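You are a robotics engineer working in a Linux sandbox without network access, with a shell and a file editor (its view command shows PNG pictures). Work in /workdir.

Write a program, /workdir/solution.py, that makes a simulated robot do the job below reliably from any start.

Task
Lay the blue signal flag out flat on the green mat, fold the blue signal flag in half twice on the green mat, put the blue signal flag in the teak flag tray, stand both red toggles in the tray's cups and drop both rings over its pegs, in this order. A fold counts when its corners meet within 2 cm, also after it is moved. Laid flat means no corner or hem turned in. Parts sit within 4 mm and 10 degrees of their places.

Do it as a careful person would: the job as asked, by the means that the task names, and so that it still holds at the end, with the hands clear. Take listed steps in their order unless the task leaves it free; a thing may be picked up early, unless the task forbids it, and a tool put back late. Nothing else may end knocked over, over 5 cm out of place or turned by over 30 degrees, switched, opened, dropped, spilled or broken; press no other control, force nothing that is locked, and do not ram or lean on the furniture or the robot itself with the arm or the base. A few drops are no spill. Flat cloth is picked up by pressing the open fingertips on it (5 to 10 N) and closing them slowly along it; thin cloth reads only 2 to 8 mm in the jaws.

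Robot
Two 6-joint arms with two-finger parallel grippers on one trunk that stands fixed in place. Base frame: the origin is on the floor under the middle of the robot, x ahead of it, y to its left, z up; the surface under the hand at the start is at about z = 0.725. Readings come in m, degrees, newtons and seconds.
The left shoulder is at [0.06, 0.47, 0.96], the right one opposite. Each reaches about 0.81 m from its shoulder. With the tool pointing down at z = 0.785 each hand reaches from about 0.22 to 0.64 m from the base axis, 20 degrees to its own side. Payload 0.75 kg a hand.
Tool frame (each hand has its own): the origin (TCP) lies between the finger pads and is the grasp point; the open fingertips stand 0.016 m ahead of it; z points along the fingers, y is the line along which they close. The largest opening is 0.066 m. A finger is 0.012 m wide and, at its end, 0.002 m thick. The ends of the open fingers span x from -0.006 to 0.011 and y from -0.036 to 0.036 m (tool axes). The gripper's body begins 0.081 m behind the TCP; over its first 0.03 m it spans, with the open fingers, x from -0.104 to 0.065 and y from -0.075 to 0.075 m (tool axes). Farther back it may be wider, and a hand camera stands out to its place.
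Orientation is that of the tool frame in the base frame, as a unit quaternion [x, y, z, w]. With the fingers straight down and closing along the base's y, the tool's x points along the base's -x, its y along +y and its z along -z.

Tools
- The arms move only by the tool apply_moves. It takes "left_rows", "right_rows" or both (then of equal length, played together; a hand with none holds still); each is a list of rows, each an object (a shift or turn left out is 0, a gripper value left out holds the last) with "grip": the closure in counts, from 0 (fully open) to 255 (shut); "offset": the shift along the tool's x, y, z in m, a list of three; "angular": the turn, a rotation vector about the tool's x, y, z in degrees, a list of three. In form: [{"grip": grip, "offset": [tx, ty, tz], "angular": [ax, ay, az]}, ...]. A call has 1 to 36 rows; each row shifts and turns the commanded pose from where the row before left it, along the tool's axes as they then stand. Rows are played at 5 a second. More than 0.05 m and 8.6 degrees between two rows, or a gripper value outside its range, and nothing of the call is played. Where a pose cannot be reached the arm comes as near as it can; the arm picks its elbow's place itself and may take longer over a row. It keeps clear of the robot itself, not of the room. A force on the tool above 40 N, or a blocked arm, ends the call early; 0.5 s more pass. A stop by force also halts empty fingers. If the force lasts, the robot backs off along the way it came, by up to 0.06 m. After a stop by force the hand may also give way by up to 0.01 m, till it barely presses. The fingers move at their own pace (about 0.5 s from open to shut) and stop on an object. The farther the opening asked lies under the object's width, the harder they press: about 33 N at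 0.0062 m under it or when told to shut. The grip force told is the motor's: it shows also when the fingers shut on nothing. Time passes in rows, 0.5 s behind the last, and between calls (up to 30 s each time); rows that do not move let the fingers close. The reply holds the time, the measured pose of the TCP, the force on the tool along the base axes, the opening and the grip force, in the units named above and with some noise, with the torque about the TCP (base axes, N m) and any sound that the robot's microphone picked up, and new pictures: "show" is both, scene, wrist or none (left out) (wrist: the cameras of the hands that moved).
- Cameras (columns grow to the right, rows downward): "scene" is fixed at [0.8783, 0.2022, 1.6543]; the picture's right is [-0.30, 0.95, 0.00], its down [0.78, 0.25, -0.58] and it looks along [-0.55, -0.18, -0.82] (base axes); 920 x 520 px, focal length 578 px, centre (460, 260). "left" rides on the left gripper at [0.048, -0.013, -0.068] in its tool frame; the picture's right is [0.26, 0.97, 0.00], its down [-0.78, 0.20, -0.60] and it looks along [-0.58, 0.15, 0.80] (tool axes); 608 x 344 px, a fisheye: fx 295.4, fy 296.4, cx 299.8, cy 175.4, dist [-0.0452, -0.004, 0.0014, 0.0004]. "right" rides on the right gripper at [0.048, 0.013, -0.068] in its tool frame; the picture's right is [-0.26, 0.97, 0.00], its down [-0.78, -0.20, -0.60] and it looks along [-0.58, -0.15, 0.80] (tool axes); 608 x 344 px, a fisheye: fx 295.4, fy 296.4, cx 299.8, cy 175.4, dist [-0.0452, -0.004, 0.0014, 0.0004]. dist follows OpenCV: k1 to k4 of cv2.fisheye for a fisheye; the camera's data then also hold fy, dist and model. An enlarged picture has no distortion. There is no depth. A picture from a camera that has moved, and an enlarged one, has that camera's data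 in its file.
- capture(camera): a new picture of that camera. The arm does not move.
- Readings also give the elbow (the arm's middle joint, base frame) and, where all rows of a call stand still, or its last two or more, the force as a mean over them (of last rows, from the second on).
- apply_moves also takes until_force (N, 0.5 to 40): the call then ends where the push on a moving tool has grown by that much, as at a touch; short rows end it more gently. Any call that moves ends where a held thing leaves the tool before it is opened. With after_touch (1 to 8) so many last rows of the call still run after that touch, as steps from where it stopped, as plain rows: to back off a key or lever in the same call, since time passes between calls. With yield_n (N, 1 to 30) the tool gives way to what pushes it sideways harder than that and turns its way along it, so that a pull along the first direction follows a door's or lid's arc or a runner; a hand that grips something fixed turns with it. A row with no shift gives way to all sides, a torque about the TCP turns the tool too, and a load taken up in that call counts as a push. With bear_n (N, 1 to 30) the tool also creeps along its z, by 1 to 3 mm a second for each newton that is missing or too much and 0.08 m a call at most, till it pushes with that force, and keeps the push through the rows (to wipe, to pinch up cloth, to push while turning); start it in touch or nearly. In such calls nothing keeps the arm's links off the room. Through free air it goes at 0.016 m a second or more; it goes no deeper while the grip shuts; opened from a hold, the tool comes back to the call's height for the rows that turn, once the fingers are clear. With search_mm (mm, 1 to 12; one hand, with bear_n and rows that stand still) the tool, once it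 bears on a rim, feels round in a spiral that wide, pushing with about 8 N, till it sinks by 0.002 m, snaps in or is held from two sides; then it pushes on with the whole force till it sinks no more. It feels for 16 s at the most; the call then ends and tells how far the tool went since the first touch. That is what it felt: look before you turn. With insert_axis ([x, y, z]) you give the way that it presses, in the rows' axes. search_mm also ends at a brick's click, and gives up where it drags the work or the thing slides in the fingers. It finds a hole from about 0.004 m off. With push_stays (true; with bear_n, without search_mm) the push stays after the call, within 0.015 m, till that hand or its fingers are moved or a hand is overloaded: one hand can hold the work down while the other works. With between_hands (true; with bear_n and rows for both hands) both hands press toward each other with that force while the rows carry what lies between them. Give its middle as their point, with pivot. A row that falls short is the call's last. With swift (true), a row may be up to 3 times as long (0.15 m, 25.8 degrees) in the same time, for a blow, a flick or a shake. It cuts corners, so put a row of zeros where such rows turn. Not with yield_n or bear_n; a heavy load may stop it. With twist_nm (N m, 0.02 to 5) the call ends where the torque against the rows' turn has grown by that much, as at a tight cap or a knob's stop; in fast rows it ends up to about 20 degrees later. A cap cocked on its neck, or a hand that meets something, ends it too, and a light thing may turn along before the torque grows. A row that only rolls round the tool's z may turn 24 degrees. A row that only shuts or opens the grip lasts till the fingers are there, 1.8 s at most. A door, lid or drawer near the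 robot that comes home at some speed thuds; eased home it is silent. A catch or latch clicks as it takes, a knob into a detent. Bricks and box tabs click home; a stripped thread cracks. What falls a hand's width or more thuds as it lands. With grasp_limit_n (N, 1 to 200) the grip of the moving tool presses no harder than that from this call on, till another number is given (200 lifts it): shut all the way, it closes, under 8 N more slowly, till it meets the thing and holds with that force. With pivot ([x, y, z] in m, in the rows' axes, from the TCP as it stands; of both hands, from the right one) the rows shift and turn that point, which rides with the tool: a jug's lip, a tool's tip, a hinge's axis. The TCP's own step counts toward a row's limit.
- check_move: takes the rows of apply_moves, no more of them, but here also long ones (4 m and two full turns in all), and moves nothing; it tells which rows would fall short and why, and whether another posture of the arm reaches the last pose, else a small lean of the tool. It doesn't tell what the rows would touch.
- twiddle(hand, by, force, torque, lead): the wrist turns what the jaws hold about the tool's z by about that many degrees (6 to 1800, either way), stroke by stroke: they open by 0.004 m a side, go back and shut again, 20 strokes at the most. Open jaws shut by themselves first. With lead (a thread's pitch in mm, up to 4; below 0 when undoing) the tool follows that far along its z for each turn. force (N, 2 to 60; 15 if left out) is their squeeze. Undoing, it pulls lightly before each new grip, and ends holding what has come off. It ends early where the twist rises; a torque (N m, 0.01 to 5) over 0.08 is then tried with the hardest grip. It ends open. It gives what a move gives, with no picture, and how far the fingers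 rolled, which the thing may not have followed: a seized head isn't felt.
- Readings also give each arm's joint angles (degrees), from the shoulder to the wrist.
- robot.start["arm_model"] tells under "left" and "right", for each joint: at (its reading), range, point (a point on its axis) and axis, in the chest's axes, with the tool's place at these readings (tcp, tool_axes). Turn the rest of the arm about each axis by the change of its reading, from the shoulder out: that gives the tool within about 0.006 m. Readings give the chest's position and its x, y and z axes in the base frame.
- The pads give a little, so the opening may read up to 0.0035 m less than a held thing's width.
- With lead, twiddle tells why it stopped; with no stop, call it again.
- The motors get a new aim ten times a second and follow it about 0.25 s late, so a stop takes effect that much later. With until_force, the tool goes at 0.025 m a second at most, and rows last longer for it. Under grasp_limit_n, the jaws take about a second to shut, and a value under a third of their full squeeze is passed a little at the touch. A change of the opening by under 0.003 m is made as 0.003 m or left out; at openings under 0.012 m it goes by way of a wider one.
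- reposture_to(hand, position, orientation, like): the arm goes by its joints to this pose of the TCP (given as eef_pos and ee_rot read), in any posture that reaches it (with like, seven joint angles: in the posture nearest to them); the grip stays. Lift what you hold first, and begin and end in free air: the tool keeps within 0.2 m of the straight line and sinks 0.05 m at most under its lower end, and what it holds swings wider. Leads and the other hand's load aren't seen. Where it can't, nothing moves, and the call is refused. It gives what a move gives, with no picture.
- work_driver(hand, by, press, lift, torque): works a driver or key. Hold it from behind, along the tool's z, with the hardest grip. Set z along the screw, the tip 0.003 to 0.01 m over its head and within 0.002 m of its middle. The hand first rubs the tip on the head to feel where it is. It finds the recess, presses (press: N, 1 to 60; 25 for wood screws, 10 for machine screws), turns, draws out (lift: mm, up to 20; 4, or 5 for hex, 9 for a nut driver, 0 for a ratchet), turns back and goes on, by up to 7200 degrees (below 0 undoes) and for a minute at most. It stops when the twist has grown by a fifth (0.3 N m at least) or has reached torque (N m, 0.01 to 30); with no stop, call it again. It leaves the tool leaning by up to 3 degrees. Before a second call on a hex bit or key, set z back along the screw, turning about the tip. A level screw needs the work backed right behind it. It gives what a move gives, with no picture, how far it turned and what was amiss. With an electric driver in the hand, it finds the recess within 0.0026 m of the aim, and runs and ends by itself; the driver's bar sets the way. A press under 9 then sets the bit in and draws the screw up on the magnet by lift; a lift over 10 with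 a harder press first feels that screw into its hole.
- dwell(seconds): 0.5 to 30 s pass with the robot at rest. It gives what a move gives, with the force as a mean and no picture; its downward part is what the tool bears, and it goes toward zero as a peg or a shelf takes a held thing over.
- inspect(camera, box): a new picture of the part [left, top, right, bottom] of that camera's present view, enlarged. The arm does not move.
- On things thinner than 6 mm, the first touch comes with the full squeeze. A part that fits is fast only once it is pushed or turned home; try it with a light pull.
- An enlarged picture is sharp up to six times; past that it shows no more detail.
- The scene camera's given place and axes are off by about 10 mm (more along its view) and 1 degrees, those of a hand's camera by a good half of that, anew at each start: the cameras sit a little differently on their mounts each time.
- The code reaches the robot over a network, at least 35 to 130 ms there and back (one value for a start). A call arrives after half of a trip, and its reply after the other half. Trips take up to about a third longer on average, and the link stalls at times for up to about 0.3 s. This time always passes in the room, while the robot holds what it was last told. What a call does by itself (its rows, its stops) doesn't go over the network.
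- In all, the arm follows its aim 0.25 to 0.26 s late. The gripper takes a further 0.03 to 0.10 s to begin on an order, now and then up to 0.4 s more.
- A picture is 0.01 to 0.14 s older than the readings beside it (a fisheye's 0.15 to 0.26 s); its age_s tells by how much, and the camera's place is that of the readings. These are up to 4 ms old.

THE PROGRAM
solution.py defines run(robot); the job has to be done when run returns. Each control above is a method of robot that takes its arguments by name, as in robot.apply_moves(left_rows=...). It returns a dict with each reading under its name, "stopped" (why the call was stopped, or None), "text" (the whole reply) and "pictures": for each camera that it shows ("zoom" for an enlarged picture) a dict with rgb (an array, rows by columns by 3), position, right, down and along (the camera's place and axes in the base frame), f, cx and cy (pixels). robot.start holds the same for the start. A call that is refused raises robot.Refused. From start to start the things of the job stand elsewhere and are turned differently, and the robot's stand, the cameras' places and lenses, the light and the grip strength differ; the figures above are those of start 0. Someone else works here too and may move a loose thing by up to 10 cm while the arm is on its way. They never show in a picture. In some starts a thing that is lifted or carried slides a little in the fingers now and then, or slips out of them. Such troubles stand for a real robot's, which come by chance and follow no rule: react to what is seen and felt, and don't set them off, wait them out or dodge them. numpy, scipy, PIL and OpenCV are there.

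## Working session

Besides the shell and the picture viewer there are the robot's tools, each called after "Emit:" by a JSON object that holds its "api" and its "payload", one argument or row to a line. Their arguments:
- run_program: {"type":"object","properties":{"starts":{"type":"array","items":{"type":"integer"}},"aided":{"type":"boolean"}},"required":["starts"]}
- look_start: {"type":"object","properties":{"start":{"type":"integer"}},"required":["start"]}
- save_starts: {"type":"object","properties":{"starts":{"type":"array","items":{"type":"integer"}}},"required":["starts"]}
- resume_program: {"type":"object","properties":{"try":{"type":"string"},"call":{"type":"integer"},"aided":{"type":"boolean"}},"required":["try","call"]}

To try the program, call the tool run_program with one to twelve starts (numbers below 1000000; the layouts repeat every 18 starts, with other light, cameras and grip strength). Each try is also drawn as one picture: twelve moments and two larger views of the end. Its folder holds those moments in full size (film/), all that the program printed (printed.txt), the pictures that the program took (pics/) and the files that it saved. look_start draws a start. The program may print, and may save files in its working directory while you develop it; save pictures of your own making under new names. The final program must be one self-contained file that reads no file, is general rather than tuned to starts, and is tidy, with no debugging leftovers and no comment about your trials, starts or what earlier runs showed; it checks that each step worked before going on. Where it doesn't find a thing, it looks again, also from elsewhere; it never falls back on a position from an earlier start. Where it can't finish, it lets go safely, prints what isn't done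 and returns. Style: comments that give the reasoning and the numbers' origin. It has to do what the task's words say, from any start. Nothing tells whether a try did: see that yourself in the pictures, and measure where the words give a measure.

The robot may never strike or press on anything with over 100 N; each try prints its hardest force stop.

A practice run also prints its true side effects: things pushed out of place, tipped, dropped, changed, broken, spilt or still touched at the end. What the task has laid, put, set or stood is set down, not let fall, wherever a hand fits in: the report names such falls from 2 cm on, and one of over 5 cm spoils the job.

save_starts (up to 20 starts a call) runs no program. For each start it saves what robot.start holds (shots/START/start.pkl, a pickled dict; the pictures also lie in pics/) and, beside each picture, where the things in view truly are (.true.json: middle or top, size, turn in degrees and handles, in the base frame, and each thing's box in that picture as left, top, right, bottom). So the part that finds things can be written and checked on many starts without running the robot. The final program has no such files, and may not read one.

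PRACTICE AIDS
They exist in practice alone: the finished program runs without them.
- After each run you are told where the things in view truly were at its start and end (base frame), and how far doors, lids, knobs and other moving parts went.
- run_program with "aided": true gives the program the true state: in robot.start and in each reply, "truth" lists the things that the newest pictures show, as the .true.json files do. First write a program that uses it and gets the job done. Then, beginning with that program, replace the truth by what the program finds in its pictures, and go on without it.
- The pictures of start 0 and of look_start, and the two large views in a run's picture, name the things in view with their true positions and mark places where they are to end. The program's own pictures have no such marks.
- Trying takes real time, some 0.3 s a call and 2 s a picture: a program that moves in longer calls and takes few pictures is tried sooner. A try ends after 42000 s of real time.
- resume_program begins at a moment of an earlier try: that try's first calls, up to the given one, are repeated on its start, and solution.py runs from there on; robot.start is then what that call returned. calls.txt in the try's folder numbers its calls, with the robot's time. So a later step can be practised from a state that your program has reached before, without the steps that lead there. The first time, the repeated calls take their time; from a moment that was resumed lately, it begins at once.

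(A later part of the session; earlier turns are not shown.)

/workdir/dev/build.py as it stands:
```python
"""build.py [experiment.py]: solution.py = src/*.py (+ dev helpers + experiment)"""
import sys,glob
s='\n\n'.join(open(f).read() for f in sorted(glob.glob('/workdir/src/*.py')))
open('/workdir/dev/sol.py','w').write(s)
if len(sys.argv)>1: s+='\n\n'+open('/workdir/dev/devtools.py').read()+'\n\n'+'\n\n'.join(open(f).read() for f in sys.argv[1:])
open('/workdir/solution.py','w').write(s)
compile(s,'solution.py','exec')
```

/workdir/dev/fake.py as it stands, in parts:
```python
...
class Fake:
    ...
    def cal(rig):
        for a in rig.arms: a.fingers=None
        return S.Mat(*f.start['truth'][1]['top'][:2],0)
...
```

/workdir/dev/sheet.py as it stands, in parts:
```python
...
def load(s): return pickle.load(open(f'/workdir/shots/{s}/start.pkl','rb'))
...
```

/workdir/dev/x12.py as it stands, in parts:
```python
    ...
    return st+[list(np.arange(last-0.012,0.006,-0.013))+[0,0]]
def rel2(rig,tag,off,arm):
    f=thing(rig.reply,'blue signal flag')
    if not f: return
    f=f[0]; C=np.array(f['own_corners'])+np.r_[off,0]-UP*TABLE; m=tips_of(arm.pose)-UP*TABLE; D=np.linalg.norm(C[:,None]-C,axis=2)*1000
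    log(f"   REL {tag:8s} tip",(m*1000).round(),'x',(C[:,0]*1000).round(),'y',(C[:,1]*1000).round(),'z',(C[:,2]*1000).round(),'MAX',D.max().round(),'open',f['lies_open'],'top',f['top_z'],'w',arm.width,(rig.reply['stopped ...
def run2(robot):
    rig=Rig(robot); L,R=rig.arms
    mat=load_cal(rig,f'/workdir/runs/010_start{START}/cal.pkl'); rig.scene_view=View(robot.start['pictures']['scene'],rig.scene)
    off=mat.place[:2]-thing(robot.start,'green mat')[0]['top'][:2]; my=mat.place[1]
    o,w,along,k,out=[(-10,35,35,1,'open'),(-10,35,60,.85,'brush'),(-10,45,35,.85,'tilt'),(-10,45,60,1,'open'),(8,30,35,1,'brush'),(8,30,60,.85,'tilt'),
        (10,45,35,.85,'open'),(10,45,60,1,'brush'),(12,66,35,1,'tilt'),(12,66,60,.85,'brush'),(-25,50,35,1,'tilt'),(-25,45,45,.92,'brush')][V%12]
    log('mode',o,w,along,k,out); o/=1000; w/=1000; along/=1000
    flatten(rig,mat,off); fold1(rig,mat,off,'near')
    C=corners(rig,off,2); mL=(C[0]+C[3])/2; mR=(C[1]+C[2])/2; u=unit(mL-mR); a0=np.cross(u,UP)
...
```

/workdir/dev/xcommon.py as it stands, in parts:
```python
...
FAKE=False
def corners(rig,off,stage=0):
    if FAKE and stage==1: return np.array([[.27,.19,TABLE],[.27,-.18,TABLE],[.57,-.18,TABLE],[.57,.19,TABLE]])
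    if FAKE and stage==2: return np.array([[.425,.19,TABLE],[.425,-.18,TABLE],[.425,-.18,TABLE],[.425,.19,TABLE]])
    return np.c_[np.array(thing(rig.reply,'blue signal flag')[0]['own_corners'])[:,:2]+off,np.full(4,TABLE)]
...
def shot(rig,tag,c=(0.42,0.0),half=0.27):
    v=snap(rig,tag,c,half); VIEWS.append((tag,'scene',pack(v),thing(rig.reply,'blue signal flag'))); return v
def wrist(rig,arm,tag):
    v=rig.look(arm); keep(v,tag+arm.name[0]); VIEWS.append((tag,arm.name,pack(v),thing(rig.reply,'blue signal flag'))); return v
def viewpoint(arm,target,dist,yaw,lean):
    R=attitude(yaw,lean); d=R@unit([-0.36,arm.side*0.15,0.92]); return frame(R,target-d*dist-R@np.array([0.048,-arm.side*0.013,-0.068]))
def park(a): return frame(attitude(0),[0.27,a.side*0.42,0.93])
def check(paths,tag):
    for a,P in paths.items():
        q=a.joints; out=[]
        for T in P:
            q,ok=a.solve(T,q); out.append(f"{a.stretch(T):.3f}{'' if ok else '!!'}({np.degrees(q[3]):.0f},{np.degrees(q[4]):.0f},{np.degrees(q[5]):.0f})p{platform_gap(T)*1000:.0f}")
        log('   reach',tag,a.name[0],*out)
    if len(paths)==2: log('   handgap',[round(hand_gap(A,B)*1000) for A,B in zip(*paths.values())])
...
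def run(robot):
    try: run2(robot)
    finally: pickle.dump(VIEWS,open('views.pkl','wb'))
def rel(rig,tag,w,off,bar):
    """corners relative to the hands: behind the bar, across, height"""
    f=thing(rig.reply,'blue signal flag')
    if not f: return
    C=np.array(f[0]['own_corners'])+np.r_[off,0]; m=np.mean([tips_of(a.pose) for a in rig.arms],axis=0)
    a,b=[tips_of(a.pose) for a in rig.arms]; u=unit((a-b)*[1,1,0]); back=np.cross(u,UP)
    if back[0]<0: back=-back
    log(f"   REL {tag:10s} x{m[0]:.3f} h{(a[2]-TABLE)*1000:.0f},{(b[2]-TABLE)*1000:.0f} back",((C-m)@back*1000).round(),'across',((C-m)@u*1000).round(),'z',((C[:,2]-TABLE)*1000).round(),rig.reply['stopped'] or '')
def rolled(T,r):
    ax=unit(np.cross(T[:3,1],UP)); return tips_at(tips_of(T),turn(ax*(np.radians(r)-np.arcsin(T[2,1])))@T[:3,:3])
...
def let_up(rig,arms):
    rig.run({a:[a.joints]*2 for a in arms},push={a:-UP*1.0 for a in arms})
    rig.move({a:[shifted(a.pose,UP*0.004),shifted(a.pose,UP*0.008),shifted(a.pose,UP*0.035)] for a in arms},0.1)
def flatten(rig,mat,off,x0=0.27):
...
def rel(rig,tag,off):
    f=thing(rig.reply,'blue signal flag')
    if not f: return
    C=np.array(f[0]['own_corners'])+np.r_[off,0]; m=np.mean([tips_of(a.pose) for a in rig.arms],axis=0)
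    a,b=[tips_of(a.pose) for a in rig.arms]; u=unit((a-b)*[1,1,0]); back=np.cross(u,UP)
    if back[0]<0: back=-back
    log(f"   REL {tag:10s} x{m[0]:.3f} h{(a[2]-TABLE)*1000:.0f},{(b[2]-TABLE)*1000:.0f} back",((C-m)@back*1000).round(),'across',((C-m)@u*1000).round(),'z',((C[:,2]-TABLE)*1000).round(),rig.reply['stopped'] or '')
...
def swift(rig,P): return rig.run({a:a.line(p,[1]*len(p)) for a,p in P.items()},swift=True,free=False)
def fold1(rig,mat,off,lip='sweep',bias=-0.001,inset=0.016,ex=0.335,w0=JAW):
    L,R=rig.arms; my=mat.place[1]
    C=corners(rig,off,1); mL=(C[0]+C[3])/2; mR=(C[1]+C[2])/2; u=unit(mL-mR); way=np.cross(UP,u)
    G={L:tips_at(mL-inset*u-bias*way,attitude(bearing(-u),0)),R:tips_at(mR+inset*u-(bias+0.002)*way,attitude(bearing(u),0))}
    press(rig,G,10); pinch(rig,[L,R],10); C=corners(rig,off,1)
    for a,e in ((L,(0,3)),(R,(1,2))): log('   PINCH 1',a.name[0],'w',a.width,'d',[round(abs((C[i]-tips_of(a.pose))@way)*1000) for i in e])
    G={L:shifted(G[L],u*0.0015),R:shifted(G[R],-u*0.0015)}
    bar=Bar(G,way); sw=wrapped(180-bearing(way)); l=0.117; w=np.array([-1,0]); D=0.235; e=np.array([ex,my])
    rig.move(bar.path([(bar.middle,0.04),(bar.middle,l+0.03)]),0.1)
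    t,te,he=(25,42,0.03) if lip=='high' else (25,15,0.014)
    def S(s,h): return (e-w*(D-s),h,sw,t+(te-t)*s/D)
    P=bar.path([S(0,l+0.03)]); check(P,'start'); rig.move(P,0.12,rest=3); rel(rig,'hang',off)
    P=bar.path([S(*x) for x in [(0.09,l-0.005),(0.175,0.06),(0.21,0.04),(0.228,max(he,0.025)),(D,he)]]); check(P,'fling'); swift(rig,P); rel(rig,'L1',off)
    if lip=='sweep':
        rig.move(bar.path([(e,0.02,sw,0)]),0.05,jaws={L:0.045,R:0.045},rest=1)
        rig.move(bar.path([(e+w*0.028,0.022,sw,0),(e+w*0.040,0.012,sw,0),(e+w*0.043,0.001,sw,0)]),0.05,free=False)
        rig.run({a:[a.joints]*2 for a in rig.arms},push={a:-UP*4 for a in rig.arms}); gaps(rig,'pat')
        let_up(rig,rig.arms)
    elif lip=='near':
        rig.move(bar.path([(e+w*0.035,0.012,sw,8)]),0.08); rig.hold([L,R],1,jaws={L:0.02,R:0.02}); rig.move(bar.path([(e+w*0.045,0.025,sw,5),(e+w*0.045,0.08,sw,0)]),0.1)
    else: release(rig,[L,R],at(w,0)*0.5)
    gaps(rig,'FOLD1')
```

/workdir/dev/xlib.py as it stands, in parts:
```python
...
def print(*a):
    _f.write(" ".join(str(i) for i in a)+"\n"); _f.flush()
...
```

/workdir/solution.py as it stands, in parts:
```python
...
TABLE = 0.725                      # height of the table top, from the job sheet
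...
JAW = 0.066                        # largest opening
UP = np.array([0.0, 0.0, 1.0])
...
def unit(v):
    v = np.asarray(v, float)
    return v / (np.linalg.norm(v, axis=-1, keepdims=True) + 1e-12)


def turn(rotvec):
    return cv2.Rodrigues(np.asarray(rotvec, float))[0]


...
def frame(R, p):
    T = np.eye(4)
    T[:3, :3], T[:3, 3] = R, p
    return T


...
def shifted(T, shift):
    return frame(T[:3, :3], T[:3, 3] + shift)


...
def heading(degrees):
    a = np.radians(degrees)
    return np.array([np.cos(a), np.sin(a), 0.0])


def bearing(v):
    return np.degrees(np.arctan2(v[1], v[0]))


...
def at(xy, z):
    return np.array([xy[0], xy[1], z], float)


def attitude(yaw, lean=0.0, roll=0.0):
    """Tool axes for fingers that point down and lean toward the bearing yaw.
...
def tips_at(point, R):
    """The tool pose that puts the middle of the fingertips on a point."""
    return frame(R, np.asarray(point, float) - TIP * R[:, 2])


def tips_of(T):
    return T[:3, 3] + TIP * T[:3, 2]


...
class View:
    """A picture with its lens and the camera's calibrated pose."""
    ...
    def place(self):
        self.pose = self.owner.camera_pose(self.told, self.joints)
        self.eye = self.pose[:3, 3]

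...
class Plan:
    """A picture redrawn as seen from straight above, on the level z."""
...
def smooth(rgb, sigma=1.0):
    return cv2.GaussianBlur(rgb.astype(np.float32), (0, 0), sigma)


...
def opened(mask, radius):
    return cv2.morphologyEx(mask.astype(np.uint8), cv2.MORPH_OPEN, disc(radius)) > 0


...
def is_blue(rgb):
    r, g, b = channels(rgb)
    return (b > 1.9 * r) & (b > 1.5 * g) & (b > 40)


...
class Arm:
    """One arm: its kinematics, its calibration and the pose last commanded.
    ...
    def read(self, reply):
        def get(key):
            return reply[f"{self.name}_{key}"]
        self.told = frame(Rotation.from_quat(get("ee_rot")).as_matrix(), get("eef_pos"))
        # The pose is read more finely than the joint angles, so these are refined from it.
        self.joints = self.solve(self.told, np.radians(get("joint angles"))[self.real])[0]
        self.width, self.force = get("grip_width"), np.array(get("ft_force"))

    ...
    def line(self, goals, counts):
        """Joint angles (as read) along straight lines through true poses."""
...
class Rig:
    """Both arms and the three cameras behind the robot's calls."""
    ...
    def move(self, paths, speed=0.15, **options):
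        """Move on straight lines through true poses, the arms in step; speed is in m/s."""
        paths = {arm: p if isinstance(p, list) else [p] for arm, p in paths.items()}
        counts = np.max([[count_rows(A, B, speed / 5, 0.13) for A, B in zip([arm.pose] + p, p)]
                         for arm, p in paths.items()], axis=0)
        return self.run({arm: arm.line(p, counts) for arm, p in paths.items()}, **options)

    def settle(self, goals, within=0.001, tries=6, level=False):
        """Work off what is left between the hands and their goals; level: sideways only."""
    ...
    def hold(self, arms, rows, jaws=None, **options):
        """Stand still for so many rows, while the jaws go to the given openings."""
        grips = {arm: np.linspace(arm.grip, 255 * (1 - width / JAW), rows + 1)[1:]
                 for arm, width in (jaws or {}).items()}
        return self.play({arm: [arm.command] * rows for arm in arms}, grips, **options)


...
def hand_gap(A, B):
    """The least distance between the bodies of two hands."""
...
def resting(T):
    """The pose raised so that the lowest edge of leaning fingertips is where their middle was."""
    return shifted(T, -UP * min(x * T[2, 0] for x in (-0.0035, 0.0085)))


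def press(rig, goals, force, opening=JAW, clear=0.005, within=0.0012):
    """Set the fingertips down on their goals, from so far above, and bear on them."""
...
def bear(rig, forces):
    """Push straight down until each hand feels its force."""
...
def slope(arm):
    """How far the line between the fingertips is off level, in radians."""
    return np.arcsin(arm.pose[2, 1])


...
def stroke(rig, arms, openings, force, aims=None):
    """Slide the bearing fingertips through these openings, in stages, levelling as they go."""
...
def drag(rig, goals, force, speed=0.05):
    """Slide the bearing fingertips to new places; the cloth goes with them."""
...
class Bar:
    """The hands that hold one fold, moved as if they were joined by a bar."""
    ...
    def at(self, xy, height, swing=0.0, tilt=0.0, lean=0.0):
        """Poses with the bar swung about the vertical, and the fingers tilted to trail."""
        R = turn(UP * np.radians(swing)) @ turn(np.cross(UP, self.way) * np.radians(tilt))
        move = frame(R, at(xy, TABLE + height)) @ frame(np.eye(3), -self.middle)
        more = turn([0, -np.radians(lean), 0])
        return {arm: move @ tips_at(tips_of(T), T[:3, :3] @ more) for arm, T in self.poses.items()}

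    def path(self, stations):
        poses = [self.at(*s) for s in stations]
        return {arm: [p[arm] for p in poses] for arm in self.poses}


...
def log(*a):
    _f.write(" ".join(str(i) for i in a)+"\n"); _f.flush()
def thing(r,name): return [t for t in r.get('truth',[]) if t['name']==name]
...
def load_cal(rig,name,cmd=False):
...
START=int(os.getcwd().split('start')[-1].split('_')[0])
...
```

View /workdir/dev/m.png

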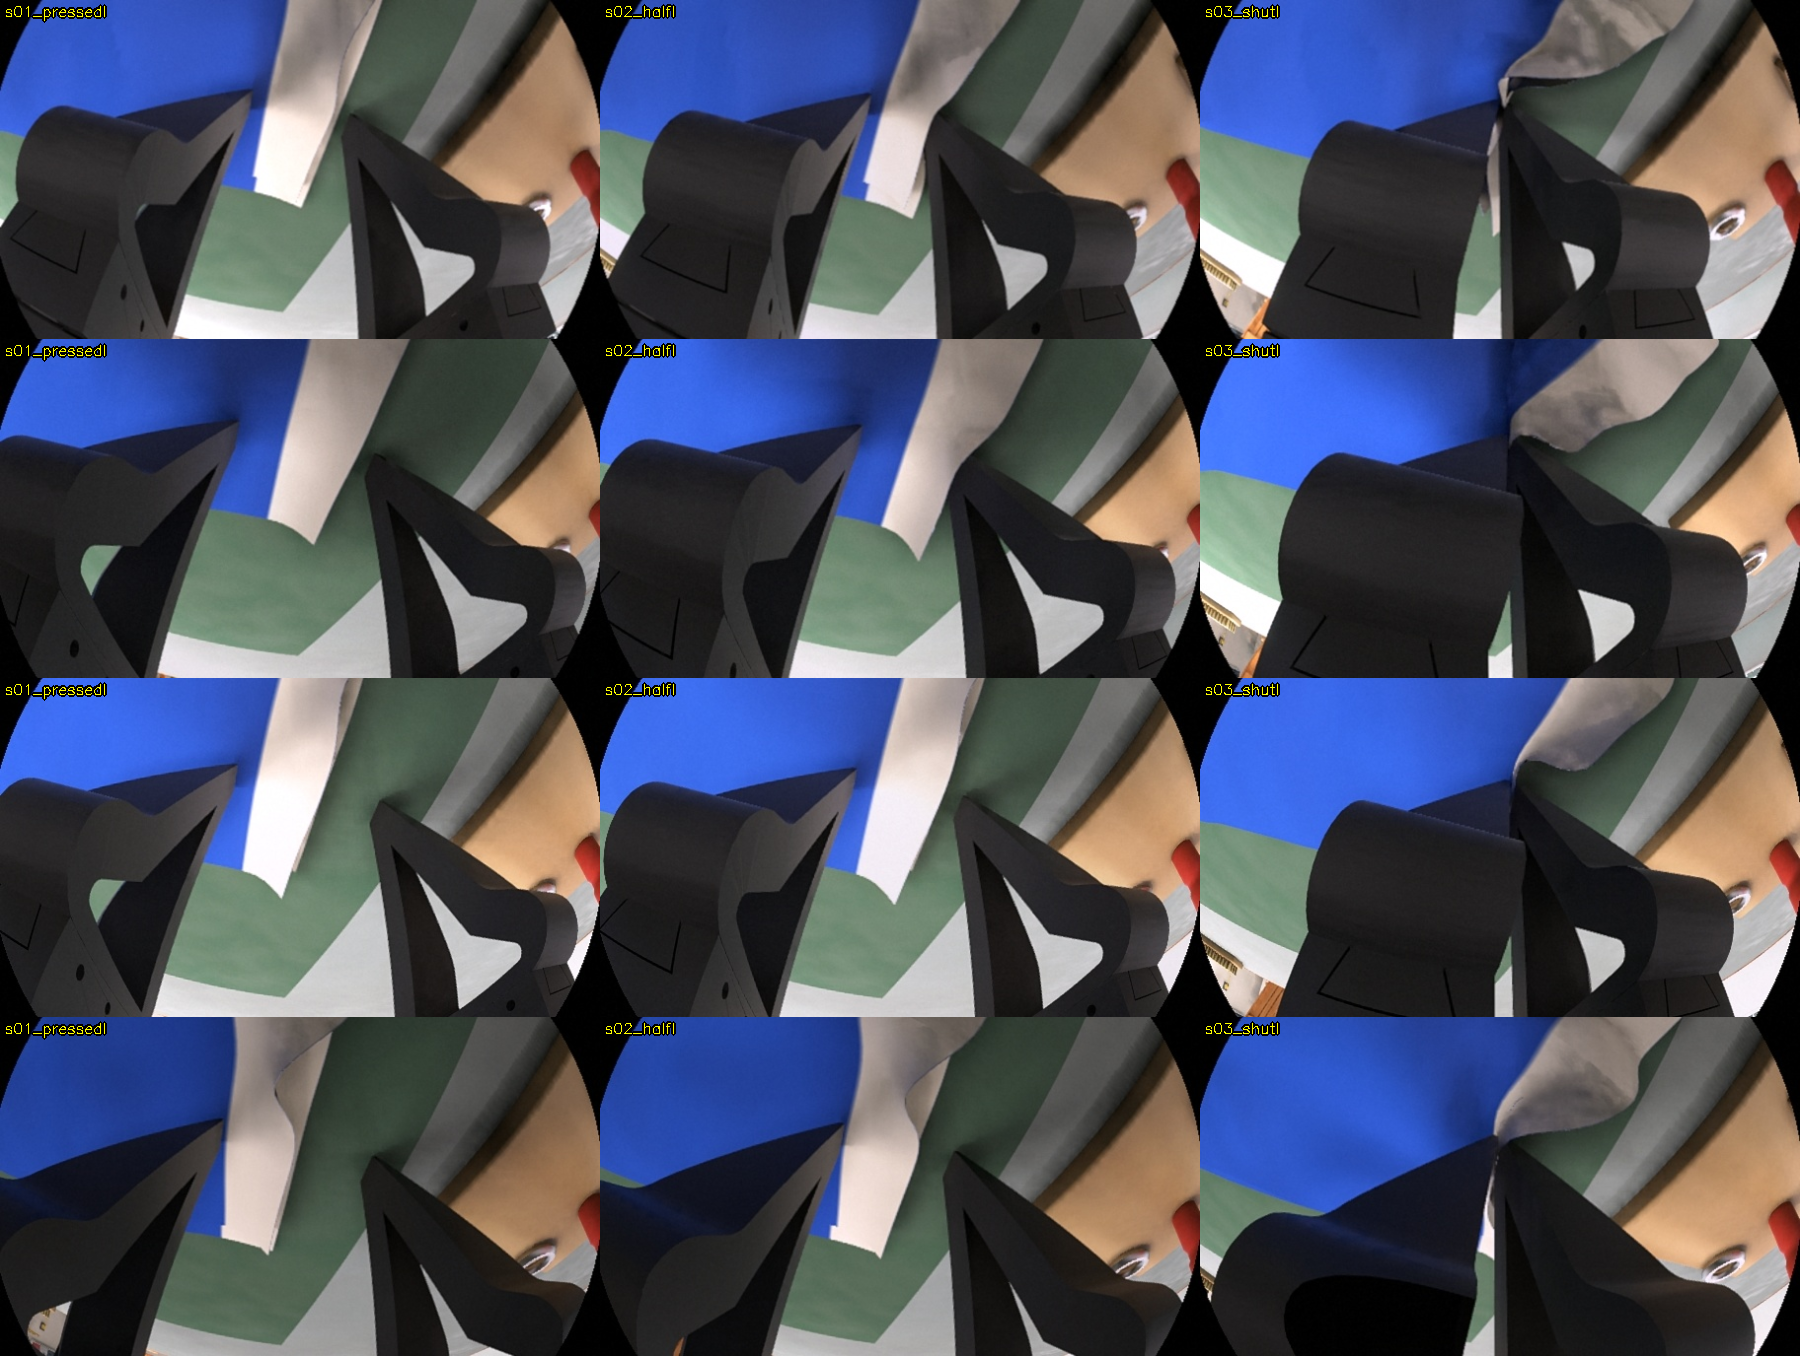

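```bash
cd /workdir; python3 - <<'E'
s=open('dev/xcommon.py').read()
s=s.replace("def fold1(rig,mat,off,lip='sweep',bias=-0.001,inset=0.016,ex=0.335,w0=JAW):","def fold1(rig,mat,off,lip='sweep',bias=-0.001,inset=0.016,ex=0.335,relay=None):")
s=s.replace("    if lip=='sweep':","""    if relay:
        h,dr,tl=relay; back=0.10-np.sqrt(0.112**2-h**2)*0.85
        rig.move(bar.path([(e-w*back*0.45,h*0.65,sw,20),(e-w*back,h,sw,tl)]),0.1); rel(rig,'relift',off)
        rig.move(bar.path([(e-w*(back-dr),h,sw,tl),(e-w*(back*0.45-dr),h*0.62,sw,tl*0.8),(e+w*dr,0.012,sw,10)]),0.08); rel(rig,'L1b',off)
        e=e+w*(dr-0.035)
    if lip=='sweep':""")
open('dev/xcommon.py','w').write(s)
s=open('dev/x12.py').read()
open('dev/xcommon.py','a').write(s[s.index('def rel2'):s.index('def run2')])
E
cat > dev/x13.py <<'E'
def scoop(rig,arm,T,w,F,dip):
    press(rig,{arm:rolled(T,np.degrees(dip/w))},F,opening=w,clear=0.012)
    st=[[x] for x in np.arange(w,0.0115,-0.0045)]
    stroke(rig,[arm],st+[[0,0]],F,{arm:dip/w})
def wipe(rig,arm,p,way,F=4,roll=2.0,lean=10):
    R=attitude(bearing(way)+90,lean); T=rolled(tips_at(p,R),-roll); T=resting(T)
    rig.move({arm:shifted(T,UP*0.03)},0.15,jaws={arm:0.004}); rig.move({arm:shifted(T,UP*0.001)},0.05,free=False); bear(rig,{arm:F})
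    G=rolled(shifted(arm.pose,way*0.031),-roll); rig.run({arm:arm.line([G],[6])},push={arm:-UP*F},jaws={arm:JAW},rest=1)
    log('   wipe slope',np.degrees(slope(arm)).round(1),'z',((tips_of(arm.pose)[2]-TABLE)*1000).round(1),arm.force[2],rig.reply['stopped'] or '')
    rig.run({arm:[arm.joints]},push={arm:-UP*1.0}); rig.move({arm:[shifted(arm.pose,UP*0.006),shifted(arm.pose,UP*0.03)]},0.12)
def run2(robot):
    rig=Rig(robot); L,R=rig.arms
    mat=load_cal(rig,f'/workdir/runs/010_start{START}/cal.pkl'); rig.scene_view=View(robot.start['pictures']['scene'],rig.scene)
    off=mat.place[:2]-thing(robot.start,'green mat')[0]['top'][:2]; my=mat.place[1]
    a,along,lean,F,dip,hend,diag=[(18,25,10,10,.4,8,0),(25,25,0,14,.7,20,1),(18,45,0,10,.7,8,1),(25,45,10,14,.4,20,0),(18,60,10,14,.7,20,1),(25,60,0,10,.4,8,0),
        (22,35,0,14,.4,8,0),(22,35,10,10,.7,20,1),(15,45,10,14,.7,8,0),(22,50,10,10,.5,5,1),(28,20,10,10,.5,5,0),(20,40,5,18,.6,14,1)][V%12]
    log('mode',a,along,lean,F,dip,hend,diag); a/=1000; along/=1000; hend/=1000
    flatten(rig,mat,off); 
    rig.move({a_:shifted(a_.pose,UP*0.14+[0,a_.side*0.08,0]) for a_ in rig.arms},0.22); shot(rig,'flat'); wrist(rig,L,'flat'); wrist(rig,R,'flat')
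    fold1(rig,mat,off,'near',relay=[(0.085,0.04,30),(0.10,0.04,30),(0.095,0.045,15)][V%3])
    rig.move({R:viewpoint(R,at((0.37,-0.12),TABLE),0.22,100,10),L:viewpoint(L,at((0.37,0.185),TABLE),0.15,0,5)},0.22); shot(rig,'fold1'); wrist(rig,L,'fold1'); wrist(rig,R,'fold1')
    C=corners(rig,off,2); mL=(C[0]+C[3])/2; mR=(C[1]+C[2])/2; u=unit(mL-mR); a0=np.cross(u,UP)
    corner=u*(C[0]@u)+a0*(mL@a0)+UP*TABLE; w=a+0.008
    rig.move({R:viewpoint(R,at((0.38,0.06),0.76),0.30,90,40),L:tips_at(corner-a0*along-u*0.01+UP*0.06,attitude(bearing(a0),lean))},0.22)
    for attempt in range(3):
        p=corner-a0*along-u*(a-w/2); T=tips_at(p,attitude(bearing(a0),lean))
        scoop(rig,L,T,w,F,-(dip+0.2*attempt)/1000); rel2(rig,'shut',off,L); wrist(rig,L,'shut')
        rig.move({L:shifted(T,UP*0.05-u*0.012)},0.08); rel2(rig,'up',off,L); wrist(rig,L,'up'); wrist(rig,R,'up')
        C=np.array(thing(rig.reply,'blue signal flag')[0]['own_corners'])
        if FAKE or min(C[0,2],C[3,2])>TABLE+0.04: break
        rig.move({L:shifted(T,UP*0.006)},0.08); rig.hold([L],2,jaws={L:w+0.015}); rig.move({L:shifted(T,UP*0.05)},0.1); rel2(rig,'retry',off,L)
        C=corners(rig,off,2); corner=u*(C[0]@u)+a0*(C[0]@a0)+UP*TABLE; a+=0.004; w=a+0.008
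    r=0.180-a; yo=-0.015; X=p[0]; R0=attitude(0,10); Y=np.array([0,1.,0])
    def P(y,h,tilt=0): return tips_at([X,y,TABLE+h],turn([np.radians(tilt),0,0])@R0)
    rig.move({L:P(0.20,r+0.02)},0.1)
    C=corners(rig,off,2); s=np.clip(yo-(C[1][1]+C[2][1])/2,0,0.12)
    rig.move({L:P(0.20+s,r+0.02)},0.1); rel2(rig,'dragged',off,L)
    def target():
        C=corners(rig,off,2); c=(C[1]+C[2])/2
        return np.array([X,yo]) if FAKE else np.array([c[0]-along+0.003,c[1]])
    yf=target()[1]+0.177; X=target()[0]; k=0.87
    def arc(deg): b=np.radians(deg); q=r*(1-(1-k)*np.sin(2*b)); return P(yf-q*np.sin(b),q*np.cos(b)+0.012,10*np.sin(2*b))
    rig.move({L:arc(0)},0.1); rel2(rig,'apex',off,L); wrist(rig,R,'apex'); wrist(rig,L,'apex'); shot(rig,'apex')
    check({L:[arc(d) for d in (25,50,72)]},'arc')
    rig.move({L:[arc(25),arc(50),arc(72)]},0.08); rel2(rig,'72',off,L); wrist(rig,L,'72'); wrist(rig,R,'72')
    X,y=target(); y=y+a+0.004+0.3*hend
    check({L:[P(y,hend)]},'end'); rig.move({L:[P(y+0.008,hend+0.015),P(y,hend)]},0.05); rig.settle({L:P(y,hend)},0.002,2); rel2(rig,'laid',off,L); wrist(rig,L,'laid'); wrist(rig,R,'laid')
    rig.hold([L],3,jaws={L:0.055}); rel2(rig,'open',off,L); rig.move({L:[P(y-0.02,0.012,-3),P(y-0.055,0.008,-10),P(y-0.055,0.05,-10)]},0.06); rel2(rig,'brushed',off,L)
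    rig.move({L:viewpoint(L,at((X+0.01,y),TABLE),0.16,0,10),R:viewpoint(R,at((0.38,0.0),0.73),0.25,90,40)},0.2); wrist(rig,L,'brushed'); wrist(rig,R,'brushed')
    C=corners(rig,off,2); c=(C[1]+C[2])/2 if not FAKE else at((0.40,yo),TABLE)
    tracks=[(c+[-0.08,0.055,0],-Y),(c+[-0.045,0.055,0],-Y),(c+[-0.012,0.055,0],-Y)] if not diag else [(c+[-0.06,0.055,0],-Y),(c+[-0.04,0.045,0],heading(-50))]
    for i,(q,way) in enumerate(tracks): wipe(rig,L,q,way); rel2(rig,f'wipe{i}',off,L)
    rig.move({L:viewpoint(L,at((X+0.01,y),TABLE),0.16,0,10)},0.2); rel2(rig,'FOLD2',off,L); wrist(rig,L,'fold2'); wrist(rig,R,'fold2')
    piv=c+[-0.05,0.04,0]
    rig.move({R:park(R),L:tips_at(piv+UP*0.06,attitude(80,0))},0.22)
    press(rig,{L:tips_at(piv,attitude(80,0))},5,clear=0.012,within=0.003)
    for yaw in (-10,-100): drag(rig,{L:tips_at(piv,attitude(yaw,0))},5)
    let_up(rig,[L]); rig.move({L:frame(attitude(-60,10),[0.36,0.3,0.9])},0.22); rel2(rig,'TURNED',off,L)
    v=shot(rig,'turned'); pl=Plan(v,piv-Y*0.05,np.array([0.12,0.16]),TABLE+0.008,0.002); b=pl.points[opened(is_blue(smooth(pl.rgb)),1)]
    b=b[np.abs(b[:,0]-piv[0]-0.015)<0.03]; ye=np.percentile(b[:,1],0.5) if len(b) else piv[1]-0.13; log('fold edge',ye-piv[1])
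    a3=[0.025,0.035][V%2]; w=a3+0.012; q=at((piv[0]+0.015,ye+a3-w/2),TABLE); G={R:tips_at(q,attitude(0,10))}
    rig.move({R:shifted(G[R],UP*0.06)},0.22); press(rig,G,5,opening=w,clear=0.02,within=0.002); stroke(rig,[R],[[w],[w-0.012,w-0.024,0,0]],5,{R:0.0007/w}); rig.hold([R],1); rel2(rig,'shut3',off,R); wrist(rig,R,'shut3')
    tc=at(np.array((0.408,-0.359))+off,0.731); ty=24; A=heading(ty); Lf=heading(ty+90); bar=Bar(G,-Y)
    rim=tc+0.122*Lf; end=rim-0.195*Lf; h=0.055
    B=bar.path([(q,0.025,0,10),(rim+0.035*Lf,h,ty-8,25),(rim-0.06*Lf,h,ty,20),(end,0.04,ty,5),(end,0.018,ty,5)]); check(B,'carry'); rig.move(B,0.08); rel2(rig,'in',off,R)
    rig.hold([R],2,jaws={R:0.03}); rig.move({R:[shifted(R.pose,UP*0.05),viewpoint(R,tc,0.25,ty,10)]},0.12); rel2(rig,'TRAY',off,R); wrist(rig,R,'tray')
E
python3 dev/build.py dev/xcommon.py dev/x13.py && for s in 0 18; do python3 dev/fake.py $s; grep -E "reach" /tmp/fake_start$s/log.txt | cut -c1-220 | tail -3; done; python3 - <<'E'
import sys,os,pickle; sys.path.insert(0,'/workdir'); os.chdir('/tmp/fake_start0')
import solution as S, numpy as np
st=pickle.load(open('/workdir/shots/0/start.pkl','rb')); L,R=[S.Arm(n,st) for n in('left','right')]
for T in [S.viewpoint(R,S.at((0.38,0.06),0.76),0.30,90,40),S.viewpoint(R,S.at((0.38,0.0),0.73),0.25,90,40)]:
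    print(S.tips_of(T),[round(S.hand_gap(T,S.tips_at([0.36,y,z],S.attitude(0,10))),3) for y in (0.05,0.0,-0.045) for z in (0.73,0.8)])
E
```

```text
t 109.60000000000066
   reach arc l 0.514(-13,72,56)p139 0.550(-14,76,59)p139 0.562(-12,71,61)p139
   reach end l 0.551(-10,59,61)p139
   reach carry r 0.424(-3,30,54)p104 0.316(55,26,-32)p91 0.330(39,35,-40)p132 0.352(16,31,-35)p176 0.351(18,28,-37)p176
t 106.60000000000065
   reach arc l 0.511(-13,70,56)p139 0.545(-14,75,59)p139 0.556(-12,70,61)p139
   reach end l 0.542(-10,58,61)p139
   reach carry r 0.428(-3,30,55)p104 0.316(55,26,-32)p91 0.330(39,35,-40)p132 0.352(16,31,-35)p176 0.351(18,28,-37)p176
[ 0.348  -0.1096  0.8686] [np.float64(0.129), np.float64(0.118), np.float64(0.085), np.float64(0.068), np.float64(0.054), np.float64(0.023)]
[ 0.3555 -0.1262  0.8149] [np.float64(0.135), np.float64(0.1), np.float64(0.085), np.float64(0.062), np.float64(0.04), np.float64(0.034)]
```

```bash
cd /workdir; ls; ls runs | tail -15; wc -l src/*.py dev/xcommon.py dev/x13.py solution.py
```

```text
dev
pics
runs
shots
solution.py
src
start0
014_start54
014_start72
014_start90
015_start0
015_start108
015_start126
015_start144
015_start162
015_start18
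015_start180
015_start198
015_start36
015_start54
015_start72
015_start90
   18 src/00_head.py
  215 src/10_geom.py
  238 src/20_arm.py
   36 src/25_clear.py
  183 src/30_calib.py
  102 src/40_touch.py
  116 dev/xcommon.py
   66 dev/x13.py
 1022 solution.py
 1996 total
```

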